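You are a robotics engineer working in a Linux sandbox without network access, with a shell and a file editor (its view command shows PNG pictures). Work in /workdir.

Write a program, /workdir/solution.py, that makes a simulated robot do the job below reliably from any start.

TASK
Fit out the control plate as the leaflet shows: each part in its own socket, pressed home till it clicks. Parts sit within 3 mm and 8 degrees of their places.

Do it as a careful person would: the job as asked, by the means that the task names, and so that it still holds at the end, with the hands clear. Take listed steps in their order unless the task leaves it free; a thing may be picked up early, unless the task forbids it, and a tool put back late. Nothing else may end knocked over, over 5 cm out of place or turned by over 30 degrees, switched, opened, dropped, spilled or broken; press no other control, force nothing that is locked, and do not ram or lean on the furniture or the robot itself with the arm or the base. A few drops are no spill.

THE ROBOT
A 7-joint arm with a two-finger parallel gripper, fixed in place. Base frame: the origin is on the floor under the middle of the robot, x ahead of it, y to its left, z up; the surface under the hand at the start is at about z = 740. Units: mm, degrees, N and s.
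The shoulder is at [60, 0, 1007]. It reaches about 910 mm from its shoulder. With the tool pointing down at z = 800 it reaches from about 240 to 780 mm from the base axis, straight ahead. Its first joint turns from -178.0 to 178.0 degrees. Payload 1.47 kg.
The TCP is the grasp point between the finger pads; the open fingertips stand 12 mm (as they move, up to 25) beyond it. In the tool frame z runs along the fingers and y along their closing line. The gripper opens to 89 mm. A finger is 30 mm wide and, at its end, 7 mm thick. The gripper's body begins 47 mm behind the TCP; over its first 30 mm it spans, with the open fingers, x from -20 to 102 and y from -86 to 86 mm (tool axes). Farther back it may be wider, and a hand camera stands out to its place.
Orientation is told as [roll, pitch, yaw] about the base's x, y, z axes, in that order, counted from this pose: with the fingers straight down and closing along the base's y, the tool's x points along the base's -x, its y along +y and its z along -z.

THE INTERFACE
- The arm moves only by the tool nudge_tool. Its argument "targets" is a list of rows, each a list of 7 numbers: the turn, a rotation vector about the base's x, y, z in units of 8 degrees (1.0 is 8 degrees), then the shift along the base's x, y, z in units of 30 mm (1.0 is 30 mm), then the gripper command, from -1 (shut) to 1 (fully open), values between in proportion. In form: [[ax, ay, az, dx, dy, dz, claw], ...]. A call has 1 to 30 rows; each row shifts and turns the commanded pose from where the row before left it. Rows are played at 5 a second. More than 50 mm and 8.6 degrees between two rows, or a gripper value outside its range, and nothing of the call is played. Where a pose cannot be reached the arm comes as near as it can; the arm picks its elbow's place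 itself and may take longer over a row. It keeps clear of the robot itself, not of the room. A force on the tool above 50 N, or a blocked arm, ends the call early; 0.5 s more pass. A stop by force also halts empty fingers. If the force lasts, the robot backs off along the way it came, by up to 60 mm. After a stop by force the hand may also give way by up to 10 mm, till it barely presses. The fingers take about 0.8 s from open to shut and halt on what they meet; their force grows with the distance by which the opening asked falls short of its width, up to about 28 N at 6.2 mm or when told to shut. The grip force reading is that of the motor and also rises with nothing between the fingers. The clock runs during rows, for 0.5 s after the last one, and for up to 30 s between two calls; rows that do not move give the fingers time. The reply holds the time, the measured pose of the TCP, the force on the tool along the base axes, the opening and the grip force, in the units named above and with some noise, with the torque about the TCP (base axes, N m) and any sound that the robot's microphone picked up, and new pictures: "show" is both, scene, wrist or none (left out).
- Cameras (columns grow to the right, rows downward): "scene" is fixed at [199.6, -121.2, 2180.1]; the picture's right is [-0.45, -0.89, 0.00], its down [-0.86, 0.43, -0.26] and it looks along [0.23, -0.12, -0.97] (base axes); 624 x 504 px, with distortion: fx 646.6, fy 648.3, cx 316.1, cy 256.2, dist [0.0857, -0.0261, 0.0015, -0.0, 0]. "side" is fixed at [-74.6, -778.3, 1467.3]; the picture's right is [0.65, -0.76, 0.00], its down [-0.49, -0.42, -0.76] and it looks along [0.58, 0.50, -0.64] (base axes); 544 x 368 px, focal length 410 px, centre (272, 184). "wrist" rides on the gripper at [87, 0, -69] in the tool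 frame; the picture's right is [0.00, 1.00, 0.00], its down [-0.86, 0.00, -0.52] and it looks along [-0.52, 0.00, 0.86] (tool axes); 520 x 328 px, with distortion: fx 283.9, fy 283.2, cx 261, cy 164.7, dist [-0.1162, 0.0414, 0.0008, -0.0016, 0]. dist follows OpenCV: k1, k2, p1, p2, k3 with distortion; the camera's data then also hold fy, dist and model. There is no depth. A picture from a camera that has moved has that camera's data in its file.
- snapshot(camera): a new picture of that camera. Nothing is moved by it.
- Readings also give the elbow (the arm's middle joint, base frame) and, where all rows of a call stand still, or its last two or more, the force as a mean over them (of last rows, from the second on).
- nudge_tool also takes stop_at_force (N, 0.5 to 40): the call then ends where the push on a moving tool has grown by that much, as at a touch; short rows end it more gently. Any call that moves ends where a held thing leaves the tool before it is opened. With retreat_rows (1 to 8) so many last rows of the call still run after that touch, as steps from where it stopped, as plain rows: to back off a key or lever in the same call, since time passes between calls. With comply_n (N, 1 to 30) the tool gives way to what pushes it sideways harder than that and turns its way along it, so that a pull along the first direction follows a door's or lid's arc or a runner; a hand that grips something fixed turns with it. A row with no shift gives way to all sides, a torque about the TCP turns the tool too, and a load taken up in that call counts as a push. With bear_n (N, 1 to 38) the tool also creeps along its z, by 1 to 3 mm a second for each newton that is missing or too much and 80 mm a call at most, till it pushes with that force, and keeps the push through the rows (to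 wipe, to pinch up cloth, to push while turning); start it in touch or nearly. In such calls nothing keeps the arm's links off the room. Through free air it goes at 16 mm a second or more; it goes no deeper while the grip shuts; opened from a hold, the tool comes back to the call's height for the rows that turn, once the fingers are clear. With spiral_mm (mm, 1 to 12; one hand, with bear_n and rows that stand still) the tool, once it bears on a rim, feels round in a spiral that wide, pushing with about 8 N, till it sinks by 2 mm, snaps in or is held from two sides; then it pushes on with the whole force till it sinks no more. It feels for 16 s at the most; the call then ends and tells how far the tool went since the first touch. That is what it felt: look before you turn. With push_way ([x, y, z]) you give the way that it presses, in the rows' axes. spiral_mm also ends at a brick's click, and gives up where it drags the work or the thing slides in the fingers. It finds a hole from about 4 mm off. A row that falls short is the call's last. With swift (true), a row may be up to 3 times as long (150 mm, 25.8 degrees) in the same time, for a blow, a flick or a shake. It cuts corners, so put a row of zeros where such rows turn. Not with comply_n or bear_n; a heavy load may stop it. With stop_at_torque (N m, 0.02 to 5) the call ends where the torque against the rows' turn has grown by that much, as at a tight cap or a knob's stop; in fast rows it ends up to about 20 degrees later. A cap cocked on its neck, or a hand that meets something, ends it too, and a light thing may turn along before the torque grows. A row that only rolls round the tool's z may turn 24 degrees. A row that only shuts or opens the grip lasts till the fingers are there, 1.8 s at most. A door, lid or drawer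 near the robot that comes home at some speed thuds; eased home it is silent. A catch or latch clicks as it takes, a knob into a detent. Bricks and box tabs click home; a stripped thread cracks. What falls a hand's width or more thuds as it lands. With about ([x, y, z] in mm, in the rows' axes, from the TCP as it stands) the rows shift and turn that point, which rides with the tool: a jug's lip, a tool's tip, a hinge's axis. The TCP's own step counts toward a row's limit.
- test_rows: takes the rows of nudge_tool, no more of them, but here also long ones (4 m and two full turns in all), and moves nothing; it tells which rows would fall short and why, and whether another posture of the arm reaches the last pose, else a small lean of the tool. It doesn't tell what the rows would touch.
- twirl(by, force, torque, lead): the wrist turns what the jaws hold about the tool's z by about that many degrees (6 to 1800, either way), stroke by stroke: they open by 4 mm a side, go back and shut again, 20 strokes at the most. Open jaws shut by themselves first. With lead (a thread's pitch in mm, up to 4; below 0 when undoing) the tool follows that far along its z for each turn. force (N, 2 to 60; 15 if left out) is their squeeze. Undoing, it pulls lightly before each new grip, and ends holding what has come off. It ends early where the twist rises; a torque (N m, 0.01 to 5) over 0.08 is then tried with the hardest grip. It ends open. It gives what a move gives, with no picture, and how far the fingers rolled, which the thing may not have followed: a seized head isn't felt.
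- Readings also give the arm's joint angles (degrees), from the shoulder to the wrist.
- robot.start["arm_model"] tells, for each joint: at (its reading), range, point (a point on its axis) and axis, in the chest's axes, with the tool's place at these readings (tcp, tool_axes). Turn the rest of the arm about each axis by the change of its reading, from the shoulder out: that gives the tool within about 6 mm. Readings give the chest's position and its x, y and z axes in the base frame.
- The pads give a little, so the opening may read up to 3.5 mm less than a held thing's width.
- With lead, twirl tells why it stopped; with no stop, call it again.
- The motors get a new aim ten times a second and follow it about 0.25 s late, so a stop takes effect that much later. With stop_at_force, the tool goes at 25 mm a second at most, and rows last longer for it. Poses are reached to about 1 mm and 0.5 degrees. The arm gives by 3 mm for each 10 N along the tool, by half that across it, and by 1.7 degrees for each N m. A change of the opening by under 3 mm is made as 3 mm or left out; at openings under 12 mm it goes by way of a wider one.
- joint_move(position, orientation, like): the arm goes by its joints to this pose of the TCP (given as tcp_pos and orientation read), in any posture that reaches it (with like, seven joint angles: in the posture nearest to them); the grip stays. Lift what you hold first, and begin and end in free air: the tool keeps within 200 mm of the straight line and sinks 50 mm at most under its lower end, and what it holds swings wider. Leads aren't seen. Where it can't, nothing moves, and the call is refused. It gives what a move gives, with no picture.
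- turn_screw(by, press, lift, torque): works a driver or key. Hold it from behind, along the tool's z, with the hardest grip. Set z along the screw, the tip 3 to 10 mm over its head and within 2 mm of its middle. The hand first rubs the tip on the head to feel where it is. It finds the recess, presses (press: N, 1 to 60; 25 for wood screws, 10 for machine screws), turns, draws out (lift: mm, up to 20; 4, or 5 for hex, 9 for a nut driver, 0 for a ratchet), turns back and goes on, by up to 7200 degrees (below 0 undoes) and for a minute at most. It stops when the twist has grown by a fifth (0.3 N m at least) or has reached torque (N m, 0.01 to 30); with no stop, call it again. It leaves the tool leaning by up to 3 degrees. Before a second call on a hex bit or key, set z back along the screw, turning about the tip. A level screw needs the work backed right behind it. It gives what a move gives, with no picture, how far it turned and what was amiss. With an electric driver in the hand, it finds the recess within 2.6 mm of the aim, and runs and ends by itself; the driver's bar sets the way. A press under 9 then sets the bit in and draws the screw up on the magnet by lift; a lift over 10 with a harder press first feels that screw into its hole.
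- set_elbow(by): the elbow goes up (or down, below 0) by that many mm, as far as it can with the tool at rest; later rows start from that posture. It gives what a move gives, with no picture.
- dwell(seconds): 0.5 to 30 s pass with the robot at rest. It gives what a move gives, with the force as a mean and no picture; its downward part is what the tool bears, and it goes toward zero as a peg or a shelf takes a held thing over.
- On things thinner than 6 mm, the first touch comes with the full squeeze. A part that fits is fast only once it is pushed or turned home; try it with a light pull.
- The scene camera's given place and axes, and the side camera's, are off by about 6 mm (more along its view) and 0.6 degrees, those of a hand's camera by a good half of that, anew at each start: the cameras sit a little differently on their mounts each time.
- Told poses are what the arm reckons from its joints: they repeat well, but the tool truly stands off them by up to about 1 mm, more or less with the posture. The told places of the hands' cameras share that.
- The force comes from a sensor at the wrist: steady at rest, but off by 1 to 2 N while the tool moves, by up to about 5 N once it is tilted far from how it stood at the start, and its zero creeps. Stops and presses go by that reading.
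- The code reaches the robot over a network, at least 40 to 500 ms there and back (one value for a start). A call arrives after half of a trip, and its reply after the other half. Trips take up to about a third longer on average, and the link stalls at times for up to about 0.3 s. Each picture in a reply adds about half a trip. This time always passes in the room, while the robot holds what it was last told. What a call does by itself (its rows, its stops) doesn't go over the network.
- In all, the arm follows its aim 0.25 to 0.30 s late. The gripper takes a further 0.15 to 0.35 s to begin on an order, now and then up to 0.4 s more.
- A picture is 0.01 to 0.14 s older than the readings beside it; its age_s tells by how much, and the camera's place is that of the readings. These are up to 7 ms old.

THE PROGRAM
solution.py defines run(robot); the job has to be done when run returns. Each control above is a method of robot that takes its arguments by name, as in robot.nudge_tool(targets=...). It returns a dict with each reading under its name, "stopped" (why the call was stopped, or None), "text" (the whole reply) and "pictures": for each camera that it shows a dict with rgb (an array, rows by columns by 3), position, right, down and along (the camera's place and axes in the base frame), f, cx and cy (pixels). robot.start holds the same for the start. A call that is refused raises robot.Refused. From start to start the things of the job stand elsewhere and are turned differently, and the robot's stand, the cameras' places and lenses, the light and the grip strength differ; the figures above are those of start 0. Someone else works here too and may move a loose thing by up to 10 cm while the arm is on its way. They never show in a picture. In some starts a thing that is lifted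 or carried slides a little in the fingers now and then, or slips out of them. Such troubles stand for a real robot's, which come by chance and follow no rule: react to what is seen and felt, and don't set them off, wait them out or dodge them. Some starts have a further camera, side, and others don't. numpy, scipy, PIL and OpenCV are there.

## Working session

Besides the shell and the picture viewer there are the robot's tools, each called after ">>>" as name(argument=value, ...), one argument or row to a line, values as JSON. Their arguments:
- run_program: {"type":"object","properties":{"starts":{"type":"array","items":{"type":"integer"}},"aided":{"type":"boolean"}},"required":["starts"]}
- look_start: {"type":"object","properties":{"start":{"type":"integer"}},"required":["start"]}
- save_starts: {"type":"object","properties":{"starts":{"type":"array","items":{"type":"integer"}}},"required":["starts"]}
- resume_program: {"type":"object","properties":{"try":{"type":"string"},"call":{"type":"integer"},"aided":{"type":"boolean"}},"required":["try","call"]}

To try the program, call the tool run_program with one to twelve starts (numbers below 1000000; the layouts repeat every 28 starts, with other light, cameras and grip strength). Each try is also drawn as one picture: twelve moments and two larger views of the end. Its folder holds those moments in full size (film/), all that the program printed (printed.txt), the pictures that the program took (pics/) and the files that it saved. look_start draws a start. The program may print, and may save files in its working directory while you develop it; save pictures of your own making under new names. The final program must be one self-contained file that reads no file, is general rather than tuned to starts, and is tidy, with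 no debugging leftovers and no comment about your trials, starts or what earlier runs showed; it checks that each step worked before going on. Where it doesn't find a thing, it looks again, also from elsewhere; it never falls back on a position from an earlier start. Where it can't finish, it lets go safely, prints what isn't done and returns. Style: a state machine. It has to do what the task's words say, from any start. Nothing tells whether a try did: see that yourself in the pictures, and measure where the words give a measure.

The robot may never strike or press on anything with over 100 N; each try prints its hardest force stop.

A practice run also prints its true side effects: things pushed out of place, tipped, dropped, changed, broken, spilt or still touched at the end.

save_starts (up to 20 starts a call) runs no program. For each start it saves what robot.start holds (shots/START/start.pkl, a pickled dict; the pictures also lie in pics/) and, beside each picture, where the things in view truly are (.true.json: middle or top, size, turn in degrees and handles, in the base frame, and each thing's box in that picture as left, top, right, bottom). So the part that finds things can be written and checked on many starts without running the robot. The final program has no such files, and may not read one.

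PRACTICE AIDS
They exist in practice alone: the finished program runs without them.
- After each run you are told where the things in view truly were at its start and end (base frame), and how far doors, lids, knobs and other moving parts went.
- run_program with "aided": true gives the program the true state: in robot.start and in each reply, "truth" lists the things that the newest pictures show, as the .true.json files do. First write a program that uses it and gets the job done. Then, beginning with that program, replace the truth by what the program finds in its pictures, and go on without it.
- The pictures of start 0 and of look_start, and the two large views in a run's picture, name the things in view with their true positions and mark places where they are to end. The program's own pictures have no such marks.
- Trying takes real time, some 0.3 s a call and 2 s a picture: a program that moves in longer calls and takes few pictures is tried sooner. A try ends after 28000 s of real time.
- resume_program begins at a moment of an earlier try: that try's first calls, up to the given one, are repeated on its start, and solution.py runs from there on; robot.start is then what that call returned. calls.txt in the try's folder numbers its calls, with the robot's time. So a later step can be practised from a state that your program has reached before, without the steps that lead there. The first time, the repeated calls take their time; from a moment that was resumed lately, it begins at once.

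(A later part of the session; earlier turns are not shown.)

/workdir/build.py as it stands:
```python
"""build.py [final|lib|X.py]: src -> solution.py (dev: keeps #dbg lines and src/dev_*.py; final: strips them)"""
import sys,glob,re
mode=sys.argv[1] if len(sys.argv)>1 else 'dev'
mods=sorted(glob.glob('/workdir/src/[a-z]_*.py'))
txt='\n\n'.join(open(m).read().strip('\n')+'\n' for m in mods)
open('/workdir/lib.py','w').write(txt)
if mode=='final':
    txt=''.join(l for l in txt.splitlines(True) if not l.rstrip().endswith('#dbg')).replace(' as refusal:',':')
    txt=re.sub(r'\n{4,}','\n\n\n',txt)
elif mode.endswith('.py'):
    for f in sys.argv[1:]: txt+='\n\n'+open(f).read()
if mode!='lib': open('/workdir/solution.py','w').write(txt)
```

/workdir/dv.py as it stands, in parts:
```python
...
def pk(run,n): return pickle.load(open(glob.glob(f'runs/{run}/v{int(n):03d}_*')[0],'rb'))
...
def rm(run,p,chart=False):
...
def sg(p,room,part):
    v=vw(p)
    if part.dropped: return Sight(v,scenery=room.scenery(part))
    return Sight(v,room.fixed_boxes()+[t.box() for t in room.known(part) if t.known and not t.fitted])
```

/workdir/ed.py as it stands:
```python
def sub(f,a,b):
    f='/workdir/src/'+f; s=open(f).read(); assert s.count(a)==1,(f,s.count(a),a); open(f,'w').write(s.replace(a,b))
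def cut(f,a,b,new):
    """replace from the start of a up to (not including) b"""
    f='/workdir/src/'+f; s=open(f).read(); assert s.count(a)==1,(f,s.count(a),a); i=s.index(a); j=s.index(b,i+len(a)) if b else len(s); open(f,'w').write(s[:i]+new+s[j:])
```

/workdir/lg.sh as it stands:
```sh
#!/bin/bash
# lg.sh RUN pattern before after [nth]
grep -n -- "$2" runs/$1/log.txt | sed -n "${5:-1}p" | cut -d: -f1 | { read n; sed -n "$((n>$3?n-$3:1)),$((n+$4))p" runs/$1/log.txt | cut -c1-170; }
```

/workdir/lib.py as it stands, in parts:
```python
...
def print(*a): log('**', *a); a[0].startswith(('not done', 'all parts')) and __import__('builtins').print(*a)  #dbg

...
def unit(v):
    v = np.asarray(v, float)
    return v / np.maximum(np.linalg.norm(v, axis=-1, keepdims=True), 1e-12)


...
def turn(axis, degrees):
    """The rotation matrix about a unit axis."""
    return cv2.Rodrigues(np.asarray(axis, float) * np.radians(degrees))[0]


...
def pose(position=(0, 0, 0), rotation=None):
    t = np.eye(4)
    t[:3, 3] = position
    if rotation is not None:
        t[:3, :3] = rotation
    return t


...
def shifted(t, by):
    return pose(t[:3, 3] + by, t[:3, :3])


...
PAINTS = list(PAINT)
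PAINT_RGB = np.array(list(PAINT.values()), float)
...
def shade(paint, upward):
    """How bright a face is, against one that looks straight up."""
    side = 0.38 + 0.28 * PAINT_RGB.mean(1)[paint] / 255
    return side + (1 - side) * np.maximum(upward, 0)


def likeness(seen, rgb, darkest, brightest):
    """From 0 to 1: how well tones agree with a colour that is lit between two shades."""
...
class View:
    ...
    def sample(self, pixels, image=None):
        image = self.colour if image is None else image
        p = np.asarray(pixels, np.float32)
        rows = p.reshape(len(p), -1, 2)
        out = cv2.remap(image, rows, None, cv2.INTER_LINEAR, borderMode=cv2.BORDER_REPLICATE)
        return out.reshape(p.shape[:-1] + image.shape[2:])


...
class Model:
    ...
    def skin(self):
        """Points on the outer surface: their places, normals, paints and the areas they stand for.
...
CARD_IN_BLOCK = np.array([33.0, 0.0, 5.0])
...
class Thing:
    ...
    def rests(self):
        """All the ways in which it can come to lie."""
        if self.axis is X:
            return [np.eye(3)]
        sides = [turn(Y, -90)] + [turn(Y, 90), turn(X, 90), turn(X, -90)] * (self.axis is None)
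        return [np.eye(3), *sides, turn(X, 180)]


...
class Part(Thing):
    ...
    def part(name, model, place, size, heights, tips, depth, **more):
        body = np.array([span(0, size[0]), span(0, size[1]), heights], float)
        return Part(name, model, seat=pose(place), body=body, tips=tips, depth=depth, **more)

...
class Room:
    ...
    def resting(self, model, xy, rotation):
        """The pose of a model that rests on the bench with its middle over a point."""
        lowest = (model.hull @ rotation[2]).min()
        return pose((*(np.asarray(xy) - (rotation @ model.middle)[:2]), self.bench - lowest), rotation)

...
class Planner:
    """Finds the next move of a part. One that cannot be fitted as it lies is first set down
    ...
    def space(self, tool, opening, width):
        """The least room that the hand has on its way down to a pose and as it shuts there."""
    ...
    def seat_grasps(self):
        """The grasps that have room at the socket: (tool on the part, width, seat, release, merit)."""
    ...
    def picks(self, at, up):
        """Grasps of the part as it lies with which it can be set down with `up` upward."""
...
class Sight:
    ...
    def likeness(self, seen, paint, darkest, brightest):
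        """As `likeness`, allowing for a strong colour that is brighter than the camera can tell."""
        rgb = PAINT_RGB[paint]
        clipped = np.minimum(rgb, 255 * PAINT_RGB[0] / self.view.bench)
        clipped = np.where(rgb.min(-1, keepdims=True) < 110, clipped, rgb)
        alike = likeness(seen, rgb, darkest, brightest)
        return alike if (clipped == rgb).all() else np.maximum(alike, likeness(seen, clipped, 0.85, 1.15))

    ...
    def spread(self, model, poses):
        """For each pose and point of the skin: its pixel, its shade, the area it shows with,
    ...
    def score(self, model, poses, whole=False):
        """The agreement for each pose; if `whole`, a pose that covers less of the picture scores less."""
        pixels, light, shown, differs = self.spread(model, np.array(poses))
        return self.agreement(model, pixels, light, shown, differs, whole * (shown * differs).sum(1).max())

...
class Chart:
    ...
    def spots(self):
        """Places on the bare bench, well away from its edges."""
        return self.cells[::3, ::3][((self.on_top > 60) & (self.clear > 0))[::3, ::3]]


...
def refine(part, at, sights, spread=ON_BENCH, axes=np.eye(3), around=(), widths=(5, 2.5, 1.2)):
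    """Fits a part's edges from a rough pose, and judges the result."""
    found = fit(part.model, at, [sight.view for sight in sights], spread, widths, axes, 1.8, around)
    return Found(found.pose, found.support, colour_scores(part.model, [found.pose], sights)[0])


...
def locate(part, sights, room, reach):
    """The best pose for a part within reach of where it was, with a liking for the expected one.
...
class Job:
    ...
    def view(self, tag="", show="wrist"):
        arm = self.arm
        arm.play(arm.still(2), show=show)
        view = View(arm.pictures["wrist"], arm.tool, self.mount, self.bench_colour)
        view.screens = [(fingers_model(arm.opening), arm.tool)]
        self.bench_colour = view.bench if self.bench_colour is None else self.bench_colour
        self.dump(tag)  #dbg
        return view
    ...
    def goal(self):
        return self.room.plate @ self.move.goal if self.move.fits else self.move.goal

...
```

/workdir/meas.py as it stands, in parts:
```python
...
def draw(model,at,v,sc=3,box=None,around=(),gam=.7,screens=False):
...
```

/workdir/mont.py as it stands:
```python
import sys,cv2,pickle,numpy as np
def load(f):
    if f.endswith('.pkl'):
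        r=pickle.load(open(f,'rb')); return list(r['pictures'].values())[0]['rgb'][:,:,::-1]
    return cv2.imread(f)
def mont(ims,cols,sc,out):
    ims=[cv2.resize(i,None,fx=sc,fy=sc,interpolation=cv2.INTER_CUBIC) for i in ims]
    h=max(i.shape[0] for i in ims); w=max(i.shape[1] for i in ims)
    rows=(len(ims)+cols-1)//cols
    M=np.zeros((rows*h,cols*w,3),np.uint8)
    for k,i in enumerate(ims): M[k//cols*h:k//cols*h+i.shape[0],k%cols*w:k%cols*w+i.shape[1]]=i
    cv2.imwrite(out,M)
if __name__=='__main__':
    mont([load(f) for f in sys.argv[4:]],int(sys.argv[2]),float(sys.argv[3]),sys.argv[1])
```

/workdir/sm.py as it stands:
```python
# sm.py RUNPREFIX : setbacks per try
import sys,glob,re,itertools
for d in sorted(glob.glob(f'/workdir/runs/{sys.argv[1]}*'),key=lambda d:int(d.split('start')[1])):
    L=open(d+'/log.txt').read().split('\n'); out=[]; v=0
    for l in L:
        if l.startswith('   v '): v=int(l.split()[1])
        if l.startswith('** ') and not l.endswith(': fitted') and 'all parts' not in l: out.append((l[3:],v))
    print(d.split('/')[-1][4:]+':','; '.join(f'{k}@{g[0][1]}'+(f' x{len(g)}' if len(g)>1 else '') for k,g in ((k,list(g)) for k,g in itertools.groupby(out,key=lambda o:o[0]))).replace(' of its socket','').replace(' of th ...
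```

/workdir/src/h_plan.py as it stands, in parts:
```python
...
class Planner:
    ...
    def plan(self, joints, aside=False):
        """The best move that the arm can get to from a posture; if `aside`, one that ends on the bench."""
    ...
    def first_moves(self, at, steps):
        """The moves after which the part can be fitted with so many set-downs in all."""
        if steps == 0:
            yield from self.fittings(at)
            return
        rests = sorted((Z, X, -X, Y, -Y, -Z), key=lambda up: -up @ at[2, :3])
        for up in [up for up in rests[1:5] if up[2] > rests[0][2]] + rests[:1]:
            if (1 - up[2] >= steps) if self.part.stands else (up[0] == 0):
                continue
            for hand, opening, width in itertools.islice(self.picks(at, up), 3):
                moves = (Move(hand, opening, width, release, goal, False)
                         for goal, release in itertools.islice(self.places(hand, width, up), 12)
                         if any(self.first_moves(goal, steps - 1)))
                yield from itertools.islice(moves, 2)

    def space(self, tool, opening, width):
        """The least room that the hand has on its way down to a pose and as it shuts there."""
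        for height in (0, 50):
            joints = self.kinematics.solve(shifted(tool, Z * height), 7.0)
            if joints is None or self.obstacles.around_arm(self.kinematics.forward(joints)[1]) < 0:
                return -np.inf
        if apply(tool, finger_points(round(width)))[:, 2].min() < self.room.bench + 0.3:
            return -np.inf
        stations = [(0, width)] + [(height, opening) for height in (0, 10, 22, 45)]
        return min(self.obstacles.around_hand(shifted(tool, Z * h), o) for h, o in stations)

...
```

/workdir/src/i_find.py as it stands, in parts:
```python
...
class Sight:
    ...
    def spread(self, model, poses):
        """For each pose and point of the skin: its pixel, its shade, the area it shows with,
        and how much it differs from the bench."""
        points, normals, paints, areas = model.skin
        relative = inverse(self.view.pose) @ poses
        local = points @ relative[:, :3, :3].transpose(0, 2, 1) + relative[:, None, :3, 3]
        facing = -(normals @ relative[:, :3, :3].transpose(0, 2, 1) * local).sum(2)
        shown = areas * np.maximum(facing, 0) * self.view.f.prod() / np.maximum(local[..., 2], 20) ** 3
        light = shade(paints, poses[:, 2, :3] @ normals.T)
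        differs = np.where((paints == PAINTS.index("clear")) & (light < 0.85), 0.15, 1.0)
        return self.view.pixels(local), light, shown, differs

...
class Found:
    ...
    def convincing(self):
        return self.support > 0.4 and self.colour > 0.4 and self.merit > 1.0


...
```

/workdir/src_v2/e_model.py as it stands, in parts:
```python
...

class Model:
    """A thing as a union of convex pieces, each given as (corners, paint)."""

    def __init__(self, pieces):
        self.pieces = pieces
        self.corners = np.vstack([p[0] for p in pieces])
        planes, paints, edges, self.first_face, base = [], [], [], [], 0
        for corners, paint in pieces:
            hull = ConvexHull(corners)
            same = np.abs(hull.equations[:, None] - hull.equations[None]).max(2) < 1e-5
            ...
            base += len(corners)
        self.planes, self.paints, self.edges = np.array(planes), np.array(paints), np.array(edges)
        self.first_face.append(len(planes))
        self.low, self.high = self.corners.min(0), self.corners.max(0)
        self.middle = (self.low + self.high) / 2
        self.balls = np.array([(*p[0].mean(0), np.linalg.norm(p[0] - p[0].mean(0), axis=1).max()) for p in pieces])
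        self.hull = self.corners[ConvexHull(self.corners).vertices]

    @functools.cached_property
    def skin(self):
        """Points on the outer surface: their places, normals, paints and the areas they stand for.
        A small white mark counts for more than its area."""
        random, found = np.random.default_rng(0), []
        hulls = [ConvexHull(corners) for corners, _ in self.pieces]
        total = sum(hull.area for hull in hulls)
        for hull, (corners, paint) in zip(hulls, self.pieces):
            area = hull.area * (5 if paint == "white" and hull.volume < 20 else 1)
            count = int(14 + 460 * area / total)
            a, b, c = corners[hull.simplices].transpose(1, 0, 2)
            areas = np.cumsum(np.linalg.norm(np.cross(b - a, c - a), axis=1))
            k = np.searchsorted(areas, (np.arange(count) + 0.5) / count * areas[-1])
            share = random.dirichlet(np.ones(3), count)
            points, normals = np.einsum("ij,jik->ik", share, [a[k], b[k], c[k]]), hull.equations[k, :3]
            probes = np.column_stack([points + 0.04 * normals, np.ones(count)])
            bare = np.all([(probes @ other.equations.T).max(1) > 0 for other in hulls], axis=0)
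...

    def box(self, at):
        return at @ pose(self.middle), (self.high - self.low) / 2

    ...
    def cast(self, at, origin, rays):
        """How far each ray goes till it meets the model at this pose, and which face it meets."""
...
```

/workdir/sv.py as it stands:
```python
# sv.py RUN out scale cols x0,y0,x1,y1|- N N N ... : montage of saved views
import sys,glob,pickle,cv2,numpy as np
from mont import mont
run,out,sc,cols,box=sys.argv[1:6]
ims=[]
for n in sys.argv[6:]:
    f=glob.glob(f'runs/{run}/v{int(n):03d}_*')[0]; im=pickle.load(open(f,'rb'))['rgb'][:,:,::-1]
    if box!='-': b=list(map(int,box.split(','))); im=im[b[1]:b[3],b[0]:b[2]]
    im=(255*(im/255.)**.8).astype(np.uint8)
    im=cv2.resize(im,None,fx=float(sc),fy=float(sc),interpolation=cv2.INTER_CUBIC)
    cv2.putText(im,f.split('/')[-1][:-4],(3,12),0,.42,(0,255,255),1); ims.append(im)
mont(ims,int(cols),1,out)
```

```bash
cd /workdir; timeout 100 python3 sm.py 015 | cut -c1-700; ./lg.sh 015_start41 "FIND flame" 0 22; ./lg.sh 015_start46 "FIND flame" 0 12;  ./lg.sh 015_start47 "FIND flame" 0 12
```

```text
start28: flame card: slipped out@21; flame card: no way to take it@23 | presses 0
start29: orange relay: no room for the hand@28; white plug: stayed on the rim@71; fuse 1: stayed on the rim@76 x2; fuse 2: stayed on the rim@82 x2 | presses 0
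start38: orange relay: slipped out@27; yellow relay: has moved@40; green plug: slipped out@50; white plug: no way to its place@67; white plug: things have shifted@69 | presses 0
start40:  | presses 0
start41: control box: slipped out@16; flame card: not where it was@22 x3; flame card: not found@38 x2; flame card: not where it was@50; flame card: not found@54 x2; flame card: not where it was@66; flame card: not found@70 x2; flame card: not where it was@82; flame card: not found@86 x2; flame card: not where it was@98; flame card: not found@102 x2; flame card: not where it was@114; flame card: not found@118 x2; flame card: not where it was@130; flame card: not found@134 x2; flame card: not where it was@146; green plug: slipped out@172; brown plug: slipped out@183; white plug: slipped out@190; fuse 1: stayed on the rim@206; not done: flame card@234 | presses 0
start42: green plug: no room for the hand@48; brown plug: slipped out@58 x2 | presses 0
start43:  | presses 0
start45: fuse 2: stayed on the rim@72 | presses 0
start46: flame card: not where it was@19 x3; flame card: not found@35 x2; flame card: not where it was@47; flame card: not found@51 x2; flame card: not where it was@63; flame card: not found@67 x2; flame card: not where it was@79; flame card: not found@83 x2; flame card: not where it was@95; flame card: not found@99 x2; flame card: not where it was@111; flame card: not found@115 x2; flame card: not where it was@127; flame card: not found@131 x2; flame card: not where it was@143; yellow relay: slipped out@159; white plug: stayed on the rim@183 x2; not done: flame card@218 | presses 2
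start47: flame card: not where it was@19; flame card: not found@21; flame card: has moved@32; flame card: not where it was@33; flame card: not found@37 x2; flame card: not where it was@49; flame card: not found@53 x2; flame card: not where it was@65; flame card: not found@69 x2; flame card: not where it was@81; flame card: not found@85 x2; flame card: not where it was@97; flame card: not found@101 x2; flame card: not where it was@113; flame card: not found@117 x2; flame card: not where it was@129; flame card: not found@133 x2; orange relay: not gripped as meant@137; orange relay: slipped out@140; yellow relay: slipped out@161; green plug: slid@169; brown plug: not reached@174; brown plug: sl
start48: blue relay: slid@32; white plug: slipped out@58; fuse 1: slipped out@65; fuse 2: stayed on the rim@73 x2 | presses 0
start49: fuse 1: stayed on the rim@66 | presses 0
149 #78 FIND flame card
   v 22 find
   found [-0.6 -1.89 -0.1 ] 0.26 up [ 0. -0. 1.] 0.74 0.37 rival -0.03 key 
** flame card: not where it was
153 #81 SEARCH flame card
   v 23 search
   v 24 search
   found [-1.06 -2.42 0.03] 0.59 up [-0. -0. 1.] 0.69 0.41 rival -0.05 key 
164 #87 FIND flame card
   v 25 find
   found [ 0.46 0.53 -0.13] 0.45 up [-0. -0. 1.] 0.72 0.38 rival -0.02 key 
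** flame card: not where it was
169 #90 SEARCH flame card
169 #90 SURVEY flame card
   v 27 survey
   v 28 survey
   v 29 survey
   v 31 survey
   v 32 survey
   v 33 survey
   plate [560.88 -27.26 741.45] -91.42 0.62
   stock flame card:0.00 timer knob:0.69
   fixtures 0.49/0.55 0.68/0.81 0.55/0.65 strangers 0
115 #63 FIND flame card
   v 19 find
   found [ 0.69 -5.57 -0.14] 1.12 up [-0. -0. 1.] 0.64 0.36 rival -0.01 key 
** flame card: not where it was
120 #66 SEARCH flame card
   v 20 search
   HOP OFF [ 19.06 -3.01 0. 120.79 -16.53 57.66 76.62] [ 7. -3.1 11.8 120.8 -15.8 57.7 75.9]
   v 21 search
   found [ 0.49 -5.93 0.05] 0.66 up [-0. -0. 1.] 0.73 0.41 rival -0.08 key 
130 #72 FIND flame card
   v 22 find
   found [ 0.15 -0.37 -0.17] 179.08 up [-0.01 0. 1. ] 0.67 0.39 rival -0.02 key 
** flame card: not where it was
140 #62 FIND flame card
   v 19 find
   found [-3.73 -1.59 -0.15] 1.27 up [ 0.01 -0. 1. ] 0.77 0.37 rival -0.04 key 
** flame card: not where it was
147 #65 SEARCH flame card
   v 20 search
   v 21 search
   found [-3.74 -1.2 -0.02] 0.44 up [ 0. -0. 1.] 0.8 0.36 rival -0.05 key 
   found [-3.72 -1.39 -0.03] 0.71 up [-0. -0. 1.] 0.78 0.39 rival -0.0 key 
** flame card: not found
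160 #71 SEARCH flame card
160 #71 SURVEY flame card
   v 23 survey
```

```bash
cd /workdir; cat > cd1.py <<'E'
from dv import *
ims=[]
for a in sys.argv[1:]:
    run,ns=a.split(':')
    for n in ns.split(','):
        p=pk(run,n); room,part=rm(run,p); part.dropped=False; s=sg(p,room,part); v=s.view
        at=room.holders[0].at@pose(CARD_IN_BLOCK); part.at=at
        f=max((refine(part,g,[s]) for g in (at,*[shifted(at,(dx,dy,0)) for dx in(-4,4) for dy in(-4,4)])),key=lambda f:f.support)
        px,light,shown,diff=s.spread(part.model,f.pose[None]); seen=v.sample(px,s.stack); paints=part.model.skin[2]
        alike=s.likeness(seen,paints,0.8*light**1.6,np.minimum(1.35*light,1.2))[0]; w=shown[0]
        rgb=v.sample(px,(cv2.GaussianBlur(v.rgb.astype(np.float32),(0,0),.5)*PAINT_RGB[0]/v.bench).astype(np.float32))[0]
        print(a[4:11],n,'%.2f %.2f flip %.2f'%(f.support,f.colour,s.score(part.model,[f.pose@pose(rotation=turn(Z,180))])[0]),*['%s %.2f:%.2f %s'%(PAINTS[k],w[paints==k].sum()/w.sum(),(alike*w)[paints==k].sum()/(w[paints==k].sum()+1e-9),np.median(rgb[(paints==k)&(w>0)],axis=0).round() if ((paints==k)&(w>0)).any() else '') for k in np.unique(paints) if PAINTS[k] in('board','white','black','brass')])
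        ims.append(draw(part.model,f.pose,v,260,gam=.8))
ims=[np.pad(i,((0,262-i.shape[0]),(0,262-i.shape[1]),(0,0))) for i in ims]
while len(ims)%6: ims.append(0*ims[0])
cv2.imwrite('/tmp/m.png',np.vstack([np.hstack(ims[k:k+6]) for k in range(0,len(ims),6)]))
E
timeout 300 python3 cd1.py 015_start41:22,23,24 015_start46:19,20,21 015_start47:19,20,21 015_start40:19,20,21
```

```text
start41 22 0.74 0.37 flip 0.38 black 0.42:0.12 [155. 157. 154.] white 0.35:0.90 [181. 185. 168.] board 0.12:0.09 [166. 174. 145.] brass 0.02:0.06 [230. 228. 214.]
start41 23 0.69 0.41 flip 0.41 black 0.41:0.21 [104. 103.  81.] white 0.32:0.97 [203. 203. 191.] board 0.17:0.07 [158. 170. 144.] brass 0.02:0.06 [170. 168. 153.]
start41 24 0.70 0.40 flip 0.41 black 0.46:0.11 [183. 184. 182.] white 0.34:0.98 [188. 191. 182.] board 0.09:0.13 [167. 177. 158.] brass 0.01:0.02 [262. 267. 266.]
start46 19 0.64 0.36 flip 0.39 black 0.43:0.14 [151. 152. 143.] white 0.35:0.84 [160. 168. 162.] board 0.10:0.06 [160. 173. 148.] brass 0.02:0.06 [219. 231. 238.]
start46 20 0.73 0.41 flip 0.38 black 0.40:0.31 [103. 104.  85.] white 0.31:0.85 [181. 187. 191.] board 0.18:0.11 [155. 162. 153.] brass 0.03:0.08 [140. 142. 132.]
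start46 21 0.63 0.36 flip 0.37 black 0.45:0.13 [157. 165. 163.] white 0.34:0.88 [170. 178. 183.] board 0.10:0.13 [151. 166. 150.] brass 0.02:0.02 [204. 219. 230.]
start47 19 0.77 0.37 flip 0.38 black 0.47:0.14 [178. 168. 154.] white 0.37:0.78 [192. 184. 167.] board 0.04:0.12 [128. 138. 107.] brass 0.01:0.07 [193. 185. 177.]
start47 20 0.80 0.36 flip 0.38 black 0.43:0.19 [120. 114.  97.] white 0.33:0.81 [186. 187. 169.] board 0.14:0.11 [182. 180. 165.] brass 0.02:0.03 [217. 210. 193.]
start47 21 0.78 0.39 flip 0.39 black 0.44:0.19 [129. 126. 117.] white 0.33:0.86 [163. 160. 155.] board 0.11:0.17 [148. 153. 131.] brass 0.02:0.03 [225. 220. 211.]
start40 19 0.72 0.41 flip 0.41 black 0.48:0.12 [235. 233. 213.] white 0.38:0.86 [214. 210. 191.] board 0.02:0.09 [158. 153. 139.] brass 0.01:0.05 [197. 196. 183.]
start40 20 0.64 0.55 flip 0.47 black 0.24:0.34 [16. 19. 15.] white 0.23:0.84 [186. 182. 167.] board 0.39:0.53 [12. 49. 24.] brass 0.06:0.10 [23. 22. 23.]
start40 21 0.62 0.46 flip 0.43 black 0.44:0.19 [160. 157. 147.] white 0.40:0.83 [219. 215. 198.] board 0.03:0.37 [55. 82. 53.] brass 0.01:0.06 [114. 129. 107.]
```

View /tmp/m.png

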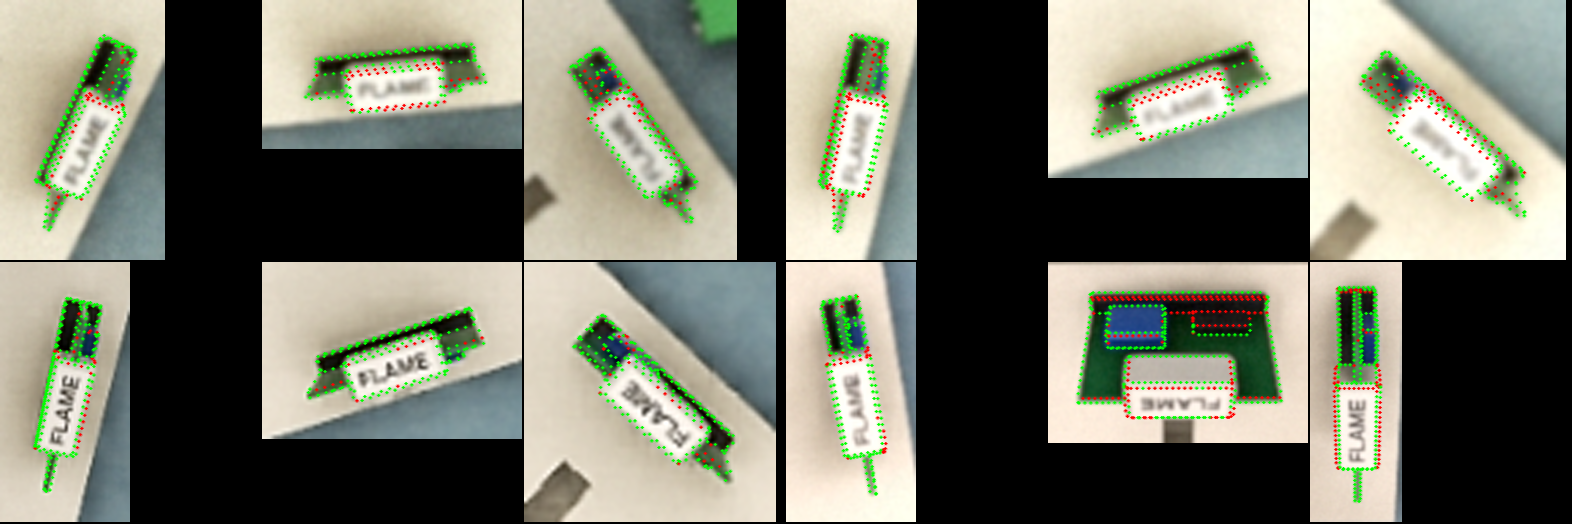

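```bash
cd /workdir && python3 - <<'E'
from ed import *
sub('e_model.py','''class Model:
''','''def all_round(count):
    """Directions spread evenly over the sphere."""
    k = np.arange(count) + 0.5
    z, angle = 1 - 2 * k / count, 2.39996 * k
    return np.column_stack([np.sqrt(1 - z * z) * np.cos(angle), np.sqrt(1 - z * z) * np.sin(angle), z])


SIDES = all_round(600)


class Model:
''')
sub('e_model.py','''    def box(self, at):
''','''    @functools.cached_property
    def in_sight(self):
        """For each of the SIDES, which points of the skin show from there."""
        rays = self.skin[0] - (self.middle + 300 * SIDES[:, None])
        return np.array([self.cast(np.eye(4), self.middle + 300 * side, unit(ray))[0] > np.linalg.norm(ray, axis=1) - 1
                         for side, ray in zip(SIDES, rays)])

    def box(self, at):
''')
sub('i_find.py','''        light = shade(paints, poses''','''        eyes = np.einsum("pij,pi->pj", poses[:, :3, :3], self.view.pose[:3, 3] - poses[:, :3, 3]) - model.middle
        shown *= model.in_sight[(eyes @ SIDES.T).argmax(1)]
        light = shade(paints, poses''')
sub('i_find.py','''        return self.support > 0.4 and self.colour > 0.4 and self.merit > 1.0''','''        return self.support > 0.4 and self.colour > 0.3 and self.merit > 1.0''')
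E
python3 build.py lib; time timeout 300 python3 cd1.py 015_start41:22,23,24 015_start46:19,20,21 015_start47:19,20,21 015_start40:19,20,21 | cut -c1-150; ./lg.sh 015_start28 "FIND flame" 0 60; tail -3 runs/015_start28/trace.txt; ls runs/015_start28 | tail -5; cat runs/015_start28/printed.txt | tail
```

```text
start41 22 0.74 0.60 flip 0.60 black 0.26:0.23 [112. 105.  86.] white 0.58:0.90 [180. 184. 167.] board 0.11:0.15 [70. 89. 56.] brass 0.00:0.00 
start41 23 0.69 0.63 flip 0.64 black 0.34:0.34 [97. 96. 78.] white 0.52:0.97 [203. 203. 191.] board 0.15:0.12 [73. 89. 57.] brass 0.00:0.00 
start41 24 0.70 0.64 flip 0.65 black 0.29:0.21 [144. 141. 121.] white 0.56:0.98 [188. 191. 182.] board 0.07:0.25 [61. 88. 64.] brass 0.00:0.00 
start46 19 0.64 0.66 flip 0.63 black 0.18:0.40 [109. 108.  94.] white 0.70:0.83 [181. 191. 190.] board 0.02:0.04 [100. 111.  84.] brass 0.00:0.00 
start46 20 0.73 0.63 flip 0.56 black 0.33:0.53 [98. 95. 81.] white 0.51:0.85 [181. 187. 191.] board 0.16:0.21 [59. 79. 49.] brass 0.00:0.00 
start46 21 0.63 0.60 flip 0.59 black 0.21:0.32 [137. 140. 136.] white 0.60:0.88 [170. 179. 183.] board 0.09:0.25 [70. 99. 67.] brass 0.00:0.00 
start47 19 0.77 0.66 flip 0.64 black 0.18:0.52 [62. 57. 44.] white 0.71:0.78 [203. 193. 177.] board 0.02:0.04 [109. 125.  90.] brass 0.00:0.00 
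start47 20 0.80 0.56 flip 0.59 black 0.28:0.31 [85. 99. 68.] white 0.56:0.81 [186. 187. 169.] board 0.13:0.20 [61. 83. 51.] brass 0.00:0.00 
start47 21 0.78 0.65 flip 0.61 black 0.21:0.51 [121. 119. 109.] white 0.59:0.86 [164. 163. 156.] board 0.10:0.33 [28. 58. 43.] brass 0.00:0.00 
start40 19 0.72 0.73 flip 0.70 black 0.18:0.49 [99. 93. 79.] white 0.70:0.86 [214. 210. 191.] board 0.03:0.12 [63. 90. 68.] brass 0.00:0.00 
start40 20 0.64 0.67 flip 0.60 black 0.20:0.46 [16. 17. 15.] white 0.29:0.84 [186. 182. 167.] board 0.40:0.64 [11. 48. 23.] brass 0.00:0.00 
start40 21 0.62 0.67 flip 0.60 black 0.21:0.39 [67. 61. 51.] white 0.62:0.83 [219. 215. 198.] board 0.05:0.37 [55. 82. 53.] brass 0.00:0.00 
131 #64 FIND flame card
   v 19 find
   found [-3.04 -4.02 -0.1 ] 173.41 up [-0.01 0. 1. ] 0.73 0.42 rival -0.02 key 
   v 20 key
   found [-0.26 0.08 0.43] 179.72 up [ 0.01 -0. 1. ] 0.76 0.45 rival -0.12 key 
141 #70 PLAN flame card
   move [616. 16. 746.] 0 32.0 12.0 24.0 fit
141 #70 APPROACH flame card
   v 21 approach
   found [ 0.33 0.33 -0.13] 0.61 up [ 0.01 -0. 1. ] 0.67 0.55 rival -1.22 key 
147 #73 GRASP flame card
   grip [-0.24 -0.54 0.17] 12.0 27.5 [0. 0. 0.4]
157 #78 CARRY flame card
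   route (90, 2, [[-267, 31], [-1, 46]])
   ~ 160.9 None the held thing left the tool; the commanded pose is now the [ 634.5 -209.6 892.1]
160 #80 LOST flame card
   lost after 5.0 height 90.42 on plate [-41.37 49.66 151.55] 0.0
** flame card: slipped out of the fingers
164 #82 FIND flame card
   v 22 find
   found [-33.53 95.11 -18.73] 102.75 up [-1. -0. -0.] 0.65 0.59 rival -0.25 key 
   v 23 key
   found [ 15.74 -25.14 43.95] 0.27 up [-1. -0. 0.] 0.78 0.48 rival -0.25 key 
177 #89 PLAN flame card
** flame card: no way to take it
177 #89 FIND flame card
87 175.1 [587.6 -89.4 860.4] q[ -11.9   12.8    3.9  124.3  -15.8   30.6 -138.5] F[0.2 0.3 0.5] T[-0.04  0.02 -0.03] o88.7  
88 176.3 [587.4 -89.7 860.1] q[ -11.9   12.8    3.9  124.3  -15.8   30.6 -138.4] F[0.1 0.2 0.5] T[-0.03  0.02 -0.03] o88.7  
89 177.5 [587.5 -89.7 860.2] q[ -11.9   12.8    3.9  124.3  -15.8   30.6 -138.4] F[0.1 0.3 0.4] T[-0.03  0.02 -0.03] o88.7  
v019_find_flame-card.pkl
v020_key_flame-card.pkl
v021_approach_flame-card.pkl
v022_find_flame-card.pkl
v023_key_flame-card.pkl
real	0m5.202s
user	0m5.224s
sys	0m0.083s
```

```bash
cd /workdir && timeout 100 python3 sv.py 015_start28 /tmp/m.png 1.5 2 - 22 23; ls runs/015_start28 | head; tail -3 runs/015_start28/calls.txt
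```

```text
log.txt
pics
printed.txt
solution.py
start.pkl
trace.txt
v001_survey_scene.pkl
v002_survey_wrist.pkl
v003_survey_wrist.pkl
v004_survey_wrist.pkltail: cannot open 'runs/015_start28/calls.txt' for reading: No such file or directory
```

View /tmp/m.png

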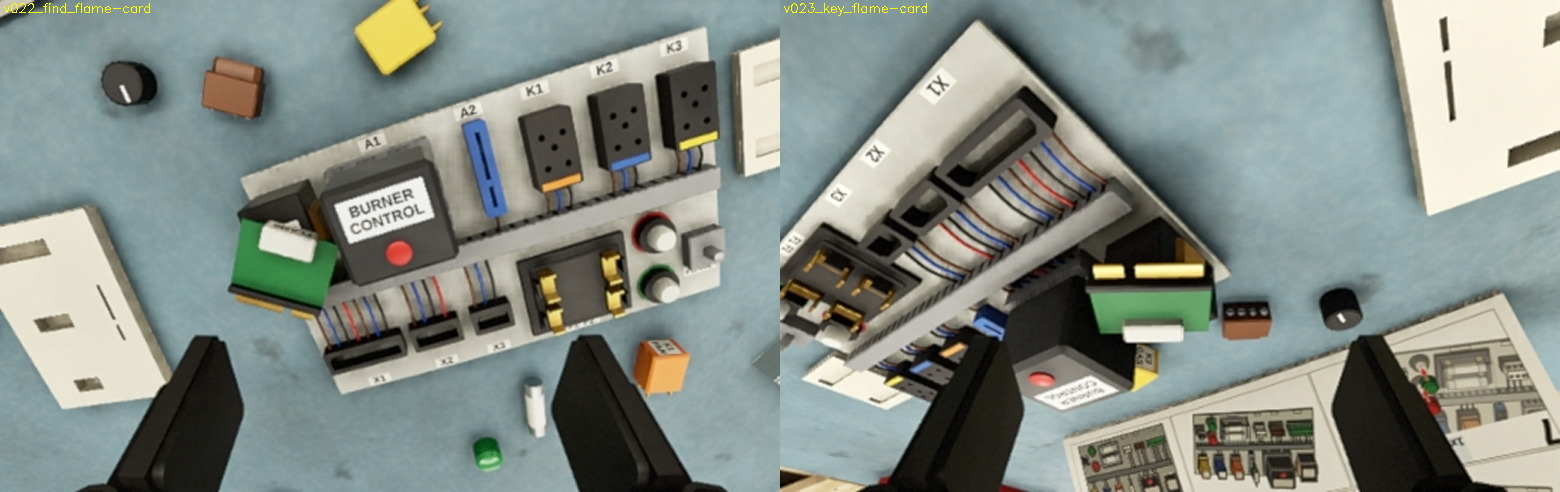

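```bash
cd /workdir && cat > cd2.py <<'E'
from dv import *
run='015_start28'; p=pk(run,23); room,part=rm(run,p,True)
S=[sg(pk(run,n),room,part) for n in (22,23)]
f=locate(part,S,room,50); part.at=f.pose; print(f.pose.round(2),f.support,f.colour)
P=Planner(room,part); P.seatings=list(P.seat_grasps()); P.margin=1
lean=lambda T:int(round(np.degrees(np.arccos(-T[2,2]))))
print(len(P.seatings),[ (lean(part.at@h),o,w) for h,o,w in P.picks(part.at,Z)][:9],[ (lean(part.at@h),o,w) for h,o,w in P.picks(part.at,-X)][:9])
for up in (X,-X):
    rest=next(r for r in part.rests() if r[2]@up>.9)
    for yaw in (0,90,180,270):
        at=room.resting(part.model,P.spots[0],turn(Z,yaw)@rest)
        print(up,yaw,[(lean(at@h),lean(room.plate@part.seat@h),round(P.space(room.plate@part.seat@h,w+4,w),1)) for h,o,w in P.picks(at,Z)][:12])
E
timeout 300 python3 cd2.py
```

```text
[[   0.      0.58    0.81  600.16]
 [  -0.      0.81   -0.58 -113.14]
 [  -1.     -0.      0.    790.53]
 [   0.      0.      0.      1.  ]] 0.7759331934658786 0.6581979162610544
31 [] [(0, np.float64(62.599999999999994), np.float64(49.599999999999994)), (0, np.float64(62.599999999999994), np.float64(49.599999999999994)), (5, np.float64(69.6), np.float64(49.599999999999994)), (5, np.float64(62.599999999999994), np.float64(49.599999999999994)), (5, np.float64(69.6), np.float64(49.599999999999994)), (5, np.float64(62.599999999999994), np.float64(49.599999999999994)), (10, np.float64(62.599999999999994), np.float64(49.599999999999994)), (10, np.float64(57.599999999999994), np.float64(49.599999999999994)), (15, np.float64(69.6), np.float64(49.599999999999994))]
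[1. 0. 0.] 0 [(30, 60, -inf), (60, 30, np.float64(7.8)), (35, 55, -inf), (55, 35, np.float64(6.8)), (25, 65, -inf), (65, 25, np.float64(6.5)), (40, 50, -inf), (50, 40, -inf), (20, 70, -inf), (45, 45, -inf)]
[1. 0. 0.] 90 [(30, 60, -inf), (60, 30, np.float64(7.8)), (35, 55, -inf), (55, 35, np.float64(6.8)), (25, 65, -inf), (65, 25, np.float64(6.5)), (40, 50, -inf), (50, 40, -inf), (20, 70, -inf), (45, 45, -inf)]
[1. 0. 0.] 180 [(30, 60, -inf), (35, 55, -inf), (55, 35, np.float64(6.8)), (25, 65, -inf), (40, 50, -inf), (50, 40, -inf), (20, 70, -inf), (45, 45, -inf)]
[1. 0. 0.] 270 [(30, 60, -inf), (60, 30, np.float64(7.8)), (35, 55, -inf), (55, 35, np.float64(6.8)), (25, 65, -inf), (65, 25, np.float64(6.5)), (50, 40, -inf), (20, 70, -inf), (45, 45, -inf)]
[-1. -0. -0.] 0 [(30, 60, np.float64(-14.4)), (55, 35, np.float64(-0.6)), (35, 55, np.float64(-14.8)), (25, 65, np.float64(-17.8)), (40, 50, np.float64(-8.5)), (50, 40, np.float64(-4.1)), (20, 70, np.float64(-20.2)), (45, 45, np.float64(-5.1))]
[-1. -0. -0.] 90 [(60, 30, np.float64(-0.2)), (30, 60, np.float64(-14.4)), (55, 35, np.float64(-0.6)), (35, 55, np.float64(-14.8)), (65, 25, np.float64(-0.2)), (25, 65, np.float64(-17.8)), (50, 40, np.float64(-4.1)), (20, 70, np.float64(-20.2)), (45, 45, np.float64(-5.1))]
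[-1. -0. -0.] 180 [(60, 30, np.float64(-0.2)), (30, 60, np.float64(-14.4)), (55, 35, np.float64(-0.6)), (35, 55, np.float64(-14.8)), (65, 25, np.float64(-0.2)), (25, 65, np.float64(-17.8)), (40, 50, np.float64(-8.5)), (50, 40, np.float64(-4.1)), (20, 70, np.float64(-20.2)), (45, 45, np.float64(-5.1))]
[-1. -0. -0.] 270 [(60, 30, np.float64(-0.2)), (30, 60, np.float64(-14.4)), (55, 35, np.float64(-0.6)), (35, 55, np.float64(-14.8)), (65, 25, np.float64(-0.2)), (25, 65, np.float64(-17.8)), (40, 50, np.float64(-8.5)), (50, 40, np.float64(-4.1)), (20, 70, np.float64(-20.2)), (45, 45, np.float64(-5.1))]
```

```bash
cd /workdir && python3 - <<'E'
from ed import *
cut('h_plan.py','        rests = sorted((Z, X, -X, Y, -Y, -Z)','            for hand, opening, width in itertools.islice(self.picks','''        for up in self.next_rests(at, steps):
''')
sub('h_plan.py','''    def space(self, tool, opening, width):''','''    def next_rests(self, at, steps):
        """The sides that may be upward after the first of so many set-downs.
        A fallen card is laid on its back, or stood so that it tips onto it."""
        if not self.part.stands:
            return [X, *(unit(edge + 0.27 * X) for edge in (Z, -Z, Y, -Y)), -X] * bool(at[2, 2] <= 0.98)
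        rests = sorted((Z, X, -X, Y, -Y, -Z), key=lambda up: -up @ at[2, :3])
        return [up for up in [up for up in rests[1:5] if up[2] > rests[0][2]] + rests[:1] if 1 - up[2] < steps]

    def space(self, tool, opening, width):''')
E
python3 build.py lib; cat >> cd2.py <<'E'
part.at=f.pose; q=p['q']
for k in range(3):
    m=Planner(room,part).plan(q); print(m and (lean(part.at@m.hand),m.width,m.fits,lean((room.plate@m.goal if m.fits else m.goal)@m.hand),m.goal[2,:3].round(2)))
    if not m or m.fits: break
    part.at=m.goal
    if abs(m.goal[2,0])<.9: part.at=room.resting(part.model,m.goal[:2,3],turn(Z,30)@turn(Y,-90))
E
timeout 300 python3 cd2.py | tail -3
for r in runs/014_* runs/015_*; do awk -v r=$(basename $r) '/CARRY fuse [12]/{on=1; n=$4$5} /CHOOSE|FIND/{on=0} on&&/held \[|ready|pushed|again/{sub(/^ +/,""); printf "%s %s %s\n", r, n, $0}' $r/log.txt; done | awk '{k=$1$2; if($3=="held"){printf "\n%s %s ",$1,$2}; $1="";$2=""; printf "%s", $0}' | sed 's/  */ /g; s/ready \[[^]]*\] //' | cut -c1-190
```

```text
(0, np.float64(49.599999999999994), False, 0, array([-1.,  0.,  0.]))
(40, np.float64(52.0), False, 65, array([0.26, 0.  , 0.97]))
(60, np.float64(52.0), True, 30, array([0., 0., 1.]))

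014_start11 fuse1 held [ 0.16 0.12 -0.01 0. -0.02 0.33] 0.6 0.58 aim [-0.28 0.11 0. ] pushed [ 1.35 -0.23 0.09] [-0.2 -0.3 1.9] 1
014_start11 fuse2 held [ 0.55 -0.07 0.01 0. 0.02 0.01] 0.58 0.6 aim [-0.29 0.09 0. ] pushed [ 0.43 -0.1 5.1 ] [ 0.9 -0.2 0.7] 0
014_start11 fuse2 held [-0.28 -0.05 0.48 0. -0.03 0.13] 0.59 0.57 aim [-0.97 0.22 -0. ] pushed [-0.71 -0.18 4.81] [ 0.1 -0.5 1.9] 0
014_start11 fuse2 held [-0.18 0.13 0.19 0.01 0.01 -0.07] 0.61 0.62 aim [ 0.4 -0.04 0. ] pushed [ 1.66 -0.02 1.64] [ 0.8 -0.3 1.4] 0
014_start11 fuse2 held [ 0.04 -0.03 -0.15 0. -0.02 -0.15] 0.61 0.57 aim [-1.46 0.32 -0. ] pushed [-0.47 0.04 4.85] [0.6 0.3 1.8] 0
014_start11 fuse2 held [ 0.14 -0.13 -0. -0. -0.01 0.14] 0.59 0.59 aim [ 0.89 -0.14 0. ] pushed [ 1.86 -0.07 4.78] [ 0.8 -0.1 1. ] 0
014_start11 fuse2 held [-0.02 0.15 -0.11 -0. 0.01 -0.12] 0.61 0.56 aim [-1.46 0.32 -0. ] pushed [-0.69 0.2 5.04] [0.4 0.2 1.9] 0
014_start11 fuse2 held [ 0.08 0.18 0.01 0. 0.01 -0.17] 0.41 0.44
014_start11 fuse2 held [ 0.05 0.02 -0.02 -0. -0.04 -0.15] 0.62 0.58 aim [-0.29 0.09 0. ] pushed [ 0.97 0.16 -0.48] [ 1.2 -2. 1.2] 1
014_start4 fuse1 held [ 0.01 0.11 -0.01 0.01 -0.05 -0.36] 0.64 0.32 aim [-0.28 0.1 0. ] pushed [-0.12 0.22 -0.5 ] [ 0.2 -0.8 0.4] 1
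014_start4 fuse2 held [-0.05 -0.01 -0.02 0.01 -0.12 0.15] 0.63 0.35 aim [-0.28 0.11 0. ] pushed [-0.12 -0.61 0.39] [ 0.1 -0.4 0.3] 1
014_start5 fuse1 held [-0.17 -0.2 -0.01 -0. -0.08 0.2 ] 0.7 0.47 aim [-0.28 -0.11 0. ] pushed [-0.01 0.44 -0.4 ] [0.2 0.4 0.6] 1
014_start5 fuse2 held [ 0.42 -0.09 -0.01 -0. -0.07 -0.04] 0.7 0.46 aim [-0.28 -0.11 0. ] pushed [-0.16 0.37 -0.46] [-0.9 0. 0.2] 1
014_start6 fuse1 held [ 0.24 0.34 0.04 -0.1 -0. 0.09] 0.71 0.43
014_start6 fuse1 held [-0.05 0.13 -0.02 0. -0.1 -0.04] 0.67 0.48 aim [-0.28 -0.11 0. ] pushed [-0.44 0.78 -0.36] [-0.4 0.2 1.4] 1
014_start6 fuse2 held [-0.05 0.14 -0.03 -0. -0.06 0.29] 0.67 0.47 aim [-0.28 -0.1 0. ] pushed [-0.22 0.01 -0.56] [0.6 0.1 1. ] 1
014_start7 fuse1 held [ 0.78 -0.04 0.01 -0. 0. 0.13] 0.71 0.65 aim [-0.28 -0.09 0. ] pushed [ 0.92 0.04 -0.09] [0.1 0.4 0.2] 1
014_start7 fuse2 held [-0.23 -0.32 0.02 0. 0.08 0.78] 0.66 0.67 aim [-0.28 -0.11 0. ] pushed [ 0.36 0.53 -0.23] [ 2.9 1.6 -0.5] 1
014_start8 fuse1 held [ 0.16 0.14 -0.02 -0. -0.1 -0.05] 0.68 0.39 aim [-0.26 0.15 0. ] pushed [-0.29 -0.66 -0.31] [-0.2 -0.6 0.3] 1
014_start9 fuse1 held [-0.3 0.27 -0. 0.01 -0.03 0.17] 0.58 0.4
014_start9 fuse1 held [-0.36 0.17 -0. 0. 0.02 0.22] 0.69 0.72 aim [-0.24 0.18 0. ] pushed [ 0.35 0.19 -0.53] [-0.3 0. 0.9] 1
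014_start9 fuse2 held [-0.55 0.23 -0.01 0.01 -0.01 0.06] 0.69 0.67 aim [-0.25 0.17 0. ] pushed [ 0.5 0.58 -0.51] [-0.8 -0.1 1.2] 1
015_start29 fuse1 held [ 0.57 0.04 0.01 -0. -0.06 0.03] 0.66 0.45 aim [-0.28 0.11 0. ] pushed [-0.19 -0.57 5.35] [-0.5 0. 0.6] 0
015_start29 fuse1 held [-0.47 -0.01 0.67 -0.01 -0.8 0.1 ] 0.7 0.46 aim [-0.28 0.81 0. ] pushed [0.07 0.46 5.21] [ 0.2 -0.1 0.8] 0
015_start29 fuse1 held [ 0.09 0.09 -0.08 -0. -0.01 0.01] 0.7 0.47 aim [-0.28 -0.59 -0. ] pushed [-0.09 -0.88 0.23] [ 0.3 -0.7 0.9] 1
015_start29 fuse2 held [-0.15 0.06 -0.92 -0. -0.07 -0.11] 0.66 0.49 aim [-0.28 0.12 0. ] pushed [-0.2 -0.69 5.23] [-0.2 -0.5 0.8] 0
015_start29 fuse2 held [ 0.06 0.09 -0.02 -0. -0.06 0.15] 0.67 0.49 aim [-0.28 0.82 0. ] pushed [-0.34 0.44 5.03] [ 0.1 -0.2 1.1] 0
015_start29 fuse2 held [ 0.11 -0.01 0.08 0. -0.06 0.07] 0.67 0.46 aim [-0.27 -0.58 -0. ] pushed [-0.19 -0.86 0.26] [-0.5 -0.2 1.1] 1
015_start38 fuse1 held [-0.07 0.19 -0.02 0. -0.12 -0.09] 0.74 0.44 aim [-0.27 0.14 0. ] pushed [ 0.15 -0.96 -0.65] [-0.6 0.1 0.8] 1
015_start38 fuse2 held [ 0.68 -0.01 -0.94 -0. -0.07 0.11] 0.77 0.44 aim [-0.26 0.14 0. ] pushed [-0.13 -1. 0.24] [-1.5 0.2 1.4] 1
015_start40 fuse1 held [-0.19 0.04 -0.03 -0.01 -0.11 0.19] 0.67 0.42 aim [-0.28 0.12 0. ] pushed [-0.06 -0.28 -0.37] [ 1.7 -0.8 1. ] 1
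015_start40 fuse2 held [ 0.27 0.22 -0.03 -0.01 -0.06 -0.26] 0.65 0.41 aim [-0.28 0.11 0. ] pushed [-0.15 -0.75 0.24] [ 1.4 -1. 0.4] 1
015_start41 fuse1 held [ 0. -0.08 -0.01 -0.01 -0.05 0.05] 0.66 0.29 aim [-0.3 0.04 0. ] pushed [-0.08 0.13 4.87] [ 0.9 -1.2 0.2] 0
015_start41 fuse1 held [-0.05 0.07 -0.02 0.01 -0.14 -0.18] 0.64 0.3 aim [-0.31 -0.66 -0. ] pushed [ 0.07 -1.05 -0.27] [ 1. -1.4 0.5] 1
015_start41 fuse2 held [-0.28 0.09 -0.01 0.01 -0.07 -0.25] 0.65 0.33 aim [-0.3 0.04 0. ] pushed [ 0.09 -0.24 -0.87] [ 1. -1.2 0.6] 1
015_start42 fuse1 held [ 0.15 0.4 -0.02 -0.01 -0.13 -0.17] 0.7 0.56 aim [-0.3 0.02 0. ] pushed [-0.02 -0.17 -0.44] [-0.5 -0.9 0.2] 1
015_start42 fuse2 held [-0.03 0.38 -0.02 -0. -0.11 -0.06] 0.74 0.57 aim [-0.3 0.02 0. ] pushed [-0.45 0.04 -0.66] [-0.4 -1.1 0.7] 1
015_start43 fuse1 held [-0.31 0.2 -0.01 0. -0.05 -0.01] 0.66 0.31 aim [-0.27 0.13 0. ] pushed [-0.25 -0.51 -0.95] [-0.6 0.2 1. ] 1
015_start43 fuse2 held [ 0.07 0.15 -0.01 0. -0.08 0.01] 0.56 0.38
015_start43 fuse2 held [ 0.04 0.15 -0.02 -0. -0.12 0.18] 0.68 0.34 aim [-0.27 0.13 0. ] pushed [-0.29 -0.86 -0.67] [-1. -0.1 0.8] 1
015_start45 fuse1 held [-0.07 0.34 -0.02 -0. -0.14 -0.18] 0.67 0.44 aim [-0.25 0.16 0. ] pushed [-0.18 -1.17 -0.36] [1.4 1.1 1.1] 1
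015_start45 fuse2 held [-0.3 0.3 -0.02 -0.01 -0.07 -0.06] 0.68 0.42 aim [-0.25 0.17 0. ] pushed [-0. -0.57 2.45] [0.6 0.6 0.8] 0
015_start45 fuse2 held [ 0.4 0.29 -0.38 -0. -0.04 -0.37] 0.66 0.43 aim [-0.25 0.87 0. ] pushed [-0.3 -0.02 -0.31] [0.4 0.5 1.4] 1
015_start46 fuse1 held [-0.22 -0.07 -0.02 0. -0.11 -0.45] 0.58 0.43 aim [-0.27 0.12 0. ] pushed [-0.15 -0.36 0.15] [1.2 0.1 0.9] 1
015_start46 fuse2 held [-0.68 -0.25 2.35 0.07 -0. -0.18] 0.64 0.82
015_start46 fuse2 held [-0.14 -0.02 -0.03 -0.01 -0.13 -0.05] 0.58 0.45 aim [-0.27 0.13 0. ] pushed [ 0.07 -0.58 -0.08] [0.9 0.1 0.9] 1
015_start47 fuse1 held [-0.1 0.13 0.04 0.04 -0.01 -0.2 ] 0.77 0.78
015_start47 fuse1 held [ 0.2 0.08 -0.01 0. -0.07 -0.06] 0.76 0.33 aim [-0.29 0.07 0. ] pushed [-0.04 0.06 -0.69] [1.1 0.6 1.3] 1
015_start47 fuse2 held [ 0.1 0.22 -0. 0.01 0.01 -0.21] 0.68 0.31 aim [-0.29 0.07 0. ] pushed [-0.13 0.05 -0.69] [1.1 0.4 0.9] 1
015_start48 fuse1 held [ 0.02 0.04 -0.03 0. -0.21 0.07] 0.67 0.42 aim [-0.3 -0.03 0. ] pushed [-0.28 -0.01 -0.6 ] [0. 0.4 0.7] 1
015_start48 fuse2 held [-0.55 0.05 -0.02 0. -0.09 -0.16] 0.68 0.45 aim [-0.3 -0.03 0. ] pushed [ 0.15 -0.33 2.16] [0.6 0.7 0.7] 0
015_start48 fuse2 held [ 0.51 0. -0.55 0. -0.01 -0.09] 0.7 0.44 aim [-0.38 0.67 -0. ] pushed [-0.01 0.66 4.7 ] [-2.8 1.3 1.4] 0
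015_start48 fuse2 held [0.07 0.06 0.02 0. 0.01 0.23] 0.68 0.45 aim [-0.22 -0.73 0. ] pushed [ 0.09 -0.56 -0.18] [0.6 0.4 0.4] 1
015_start49 fuse1 held [ 0.16 0.24 -0.01 -0. -0.05 -0.12] 0.67 0.43 aim [-0.3 0.02 0. ] pushed [-0.01 0.2 4.37] [-0.4 -0.2 0.3] 0
015_start49 fuse1 held [ 0.07 0.05 -0.01 -0. -0.02 -0.01] 0.69 0.4 aim [-0.31 -0.68 -0. ] pushed [-0.15 -0.88 -0.65] [-0.5 0.2 0.1] 1
015_start49 fuse2 held [-0.34 0.22 -0.02 -0. -0.14 0.09] 0.67 0.47 aim [-0.3 0.02 0. ] pushed [ 0.02 -0.4 -0.58] [-0.4 0.4 0.6] 1
```

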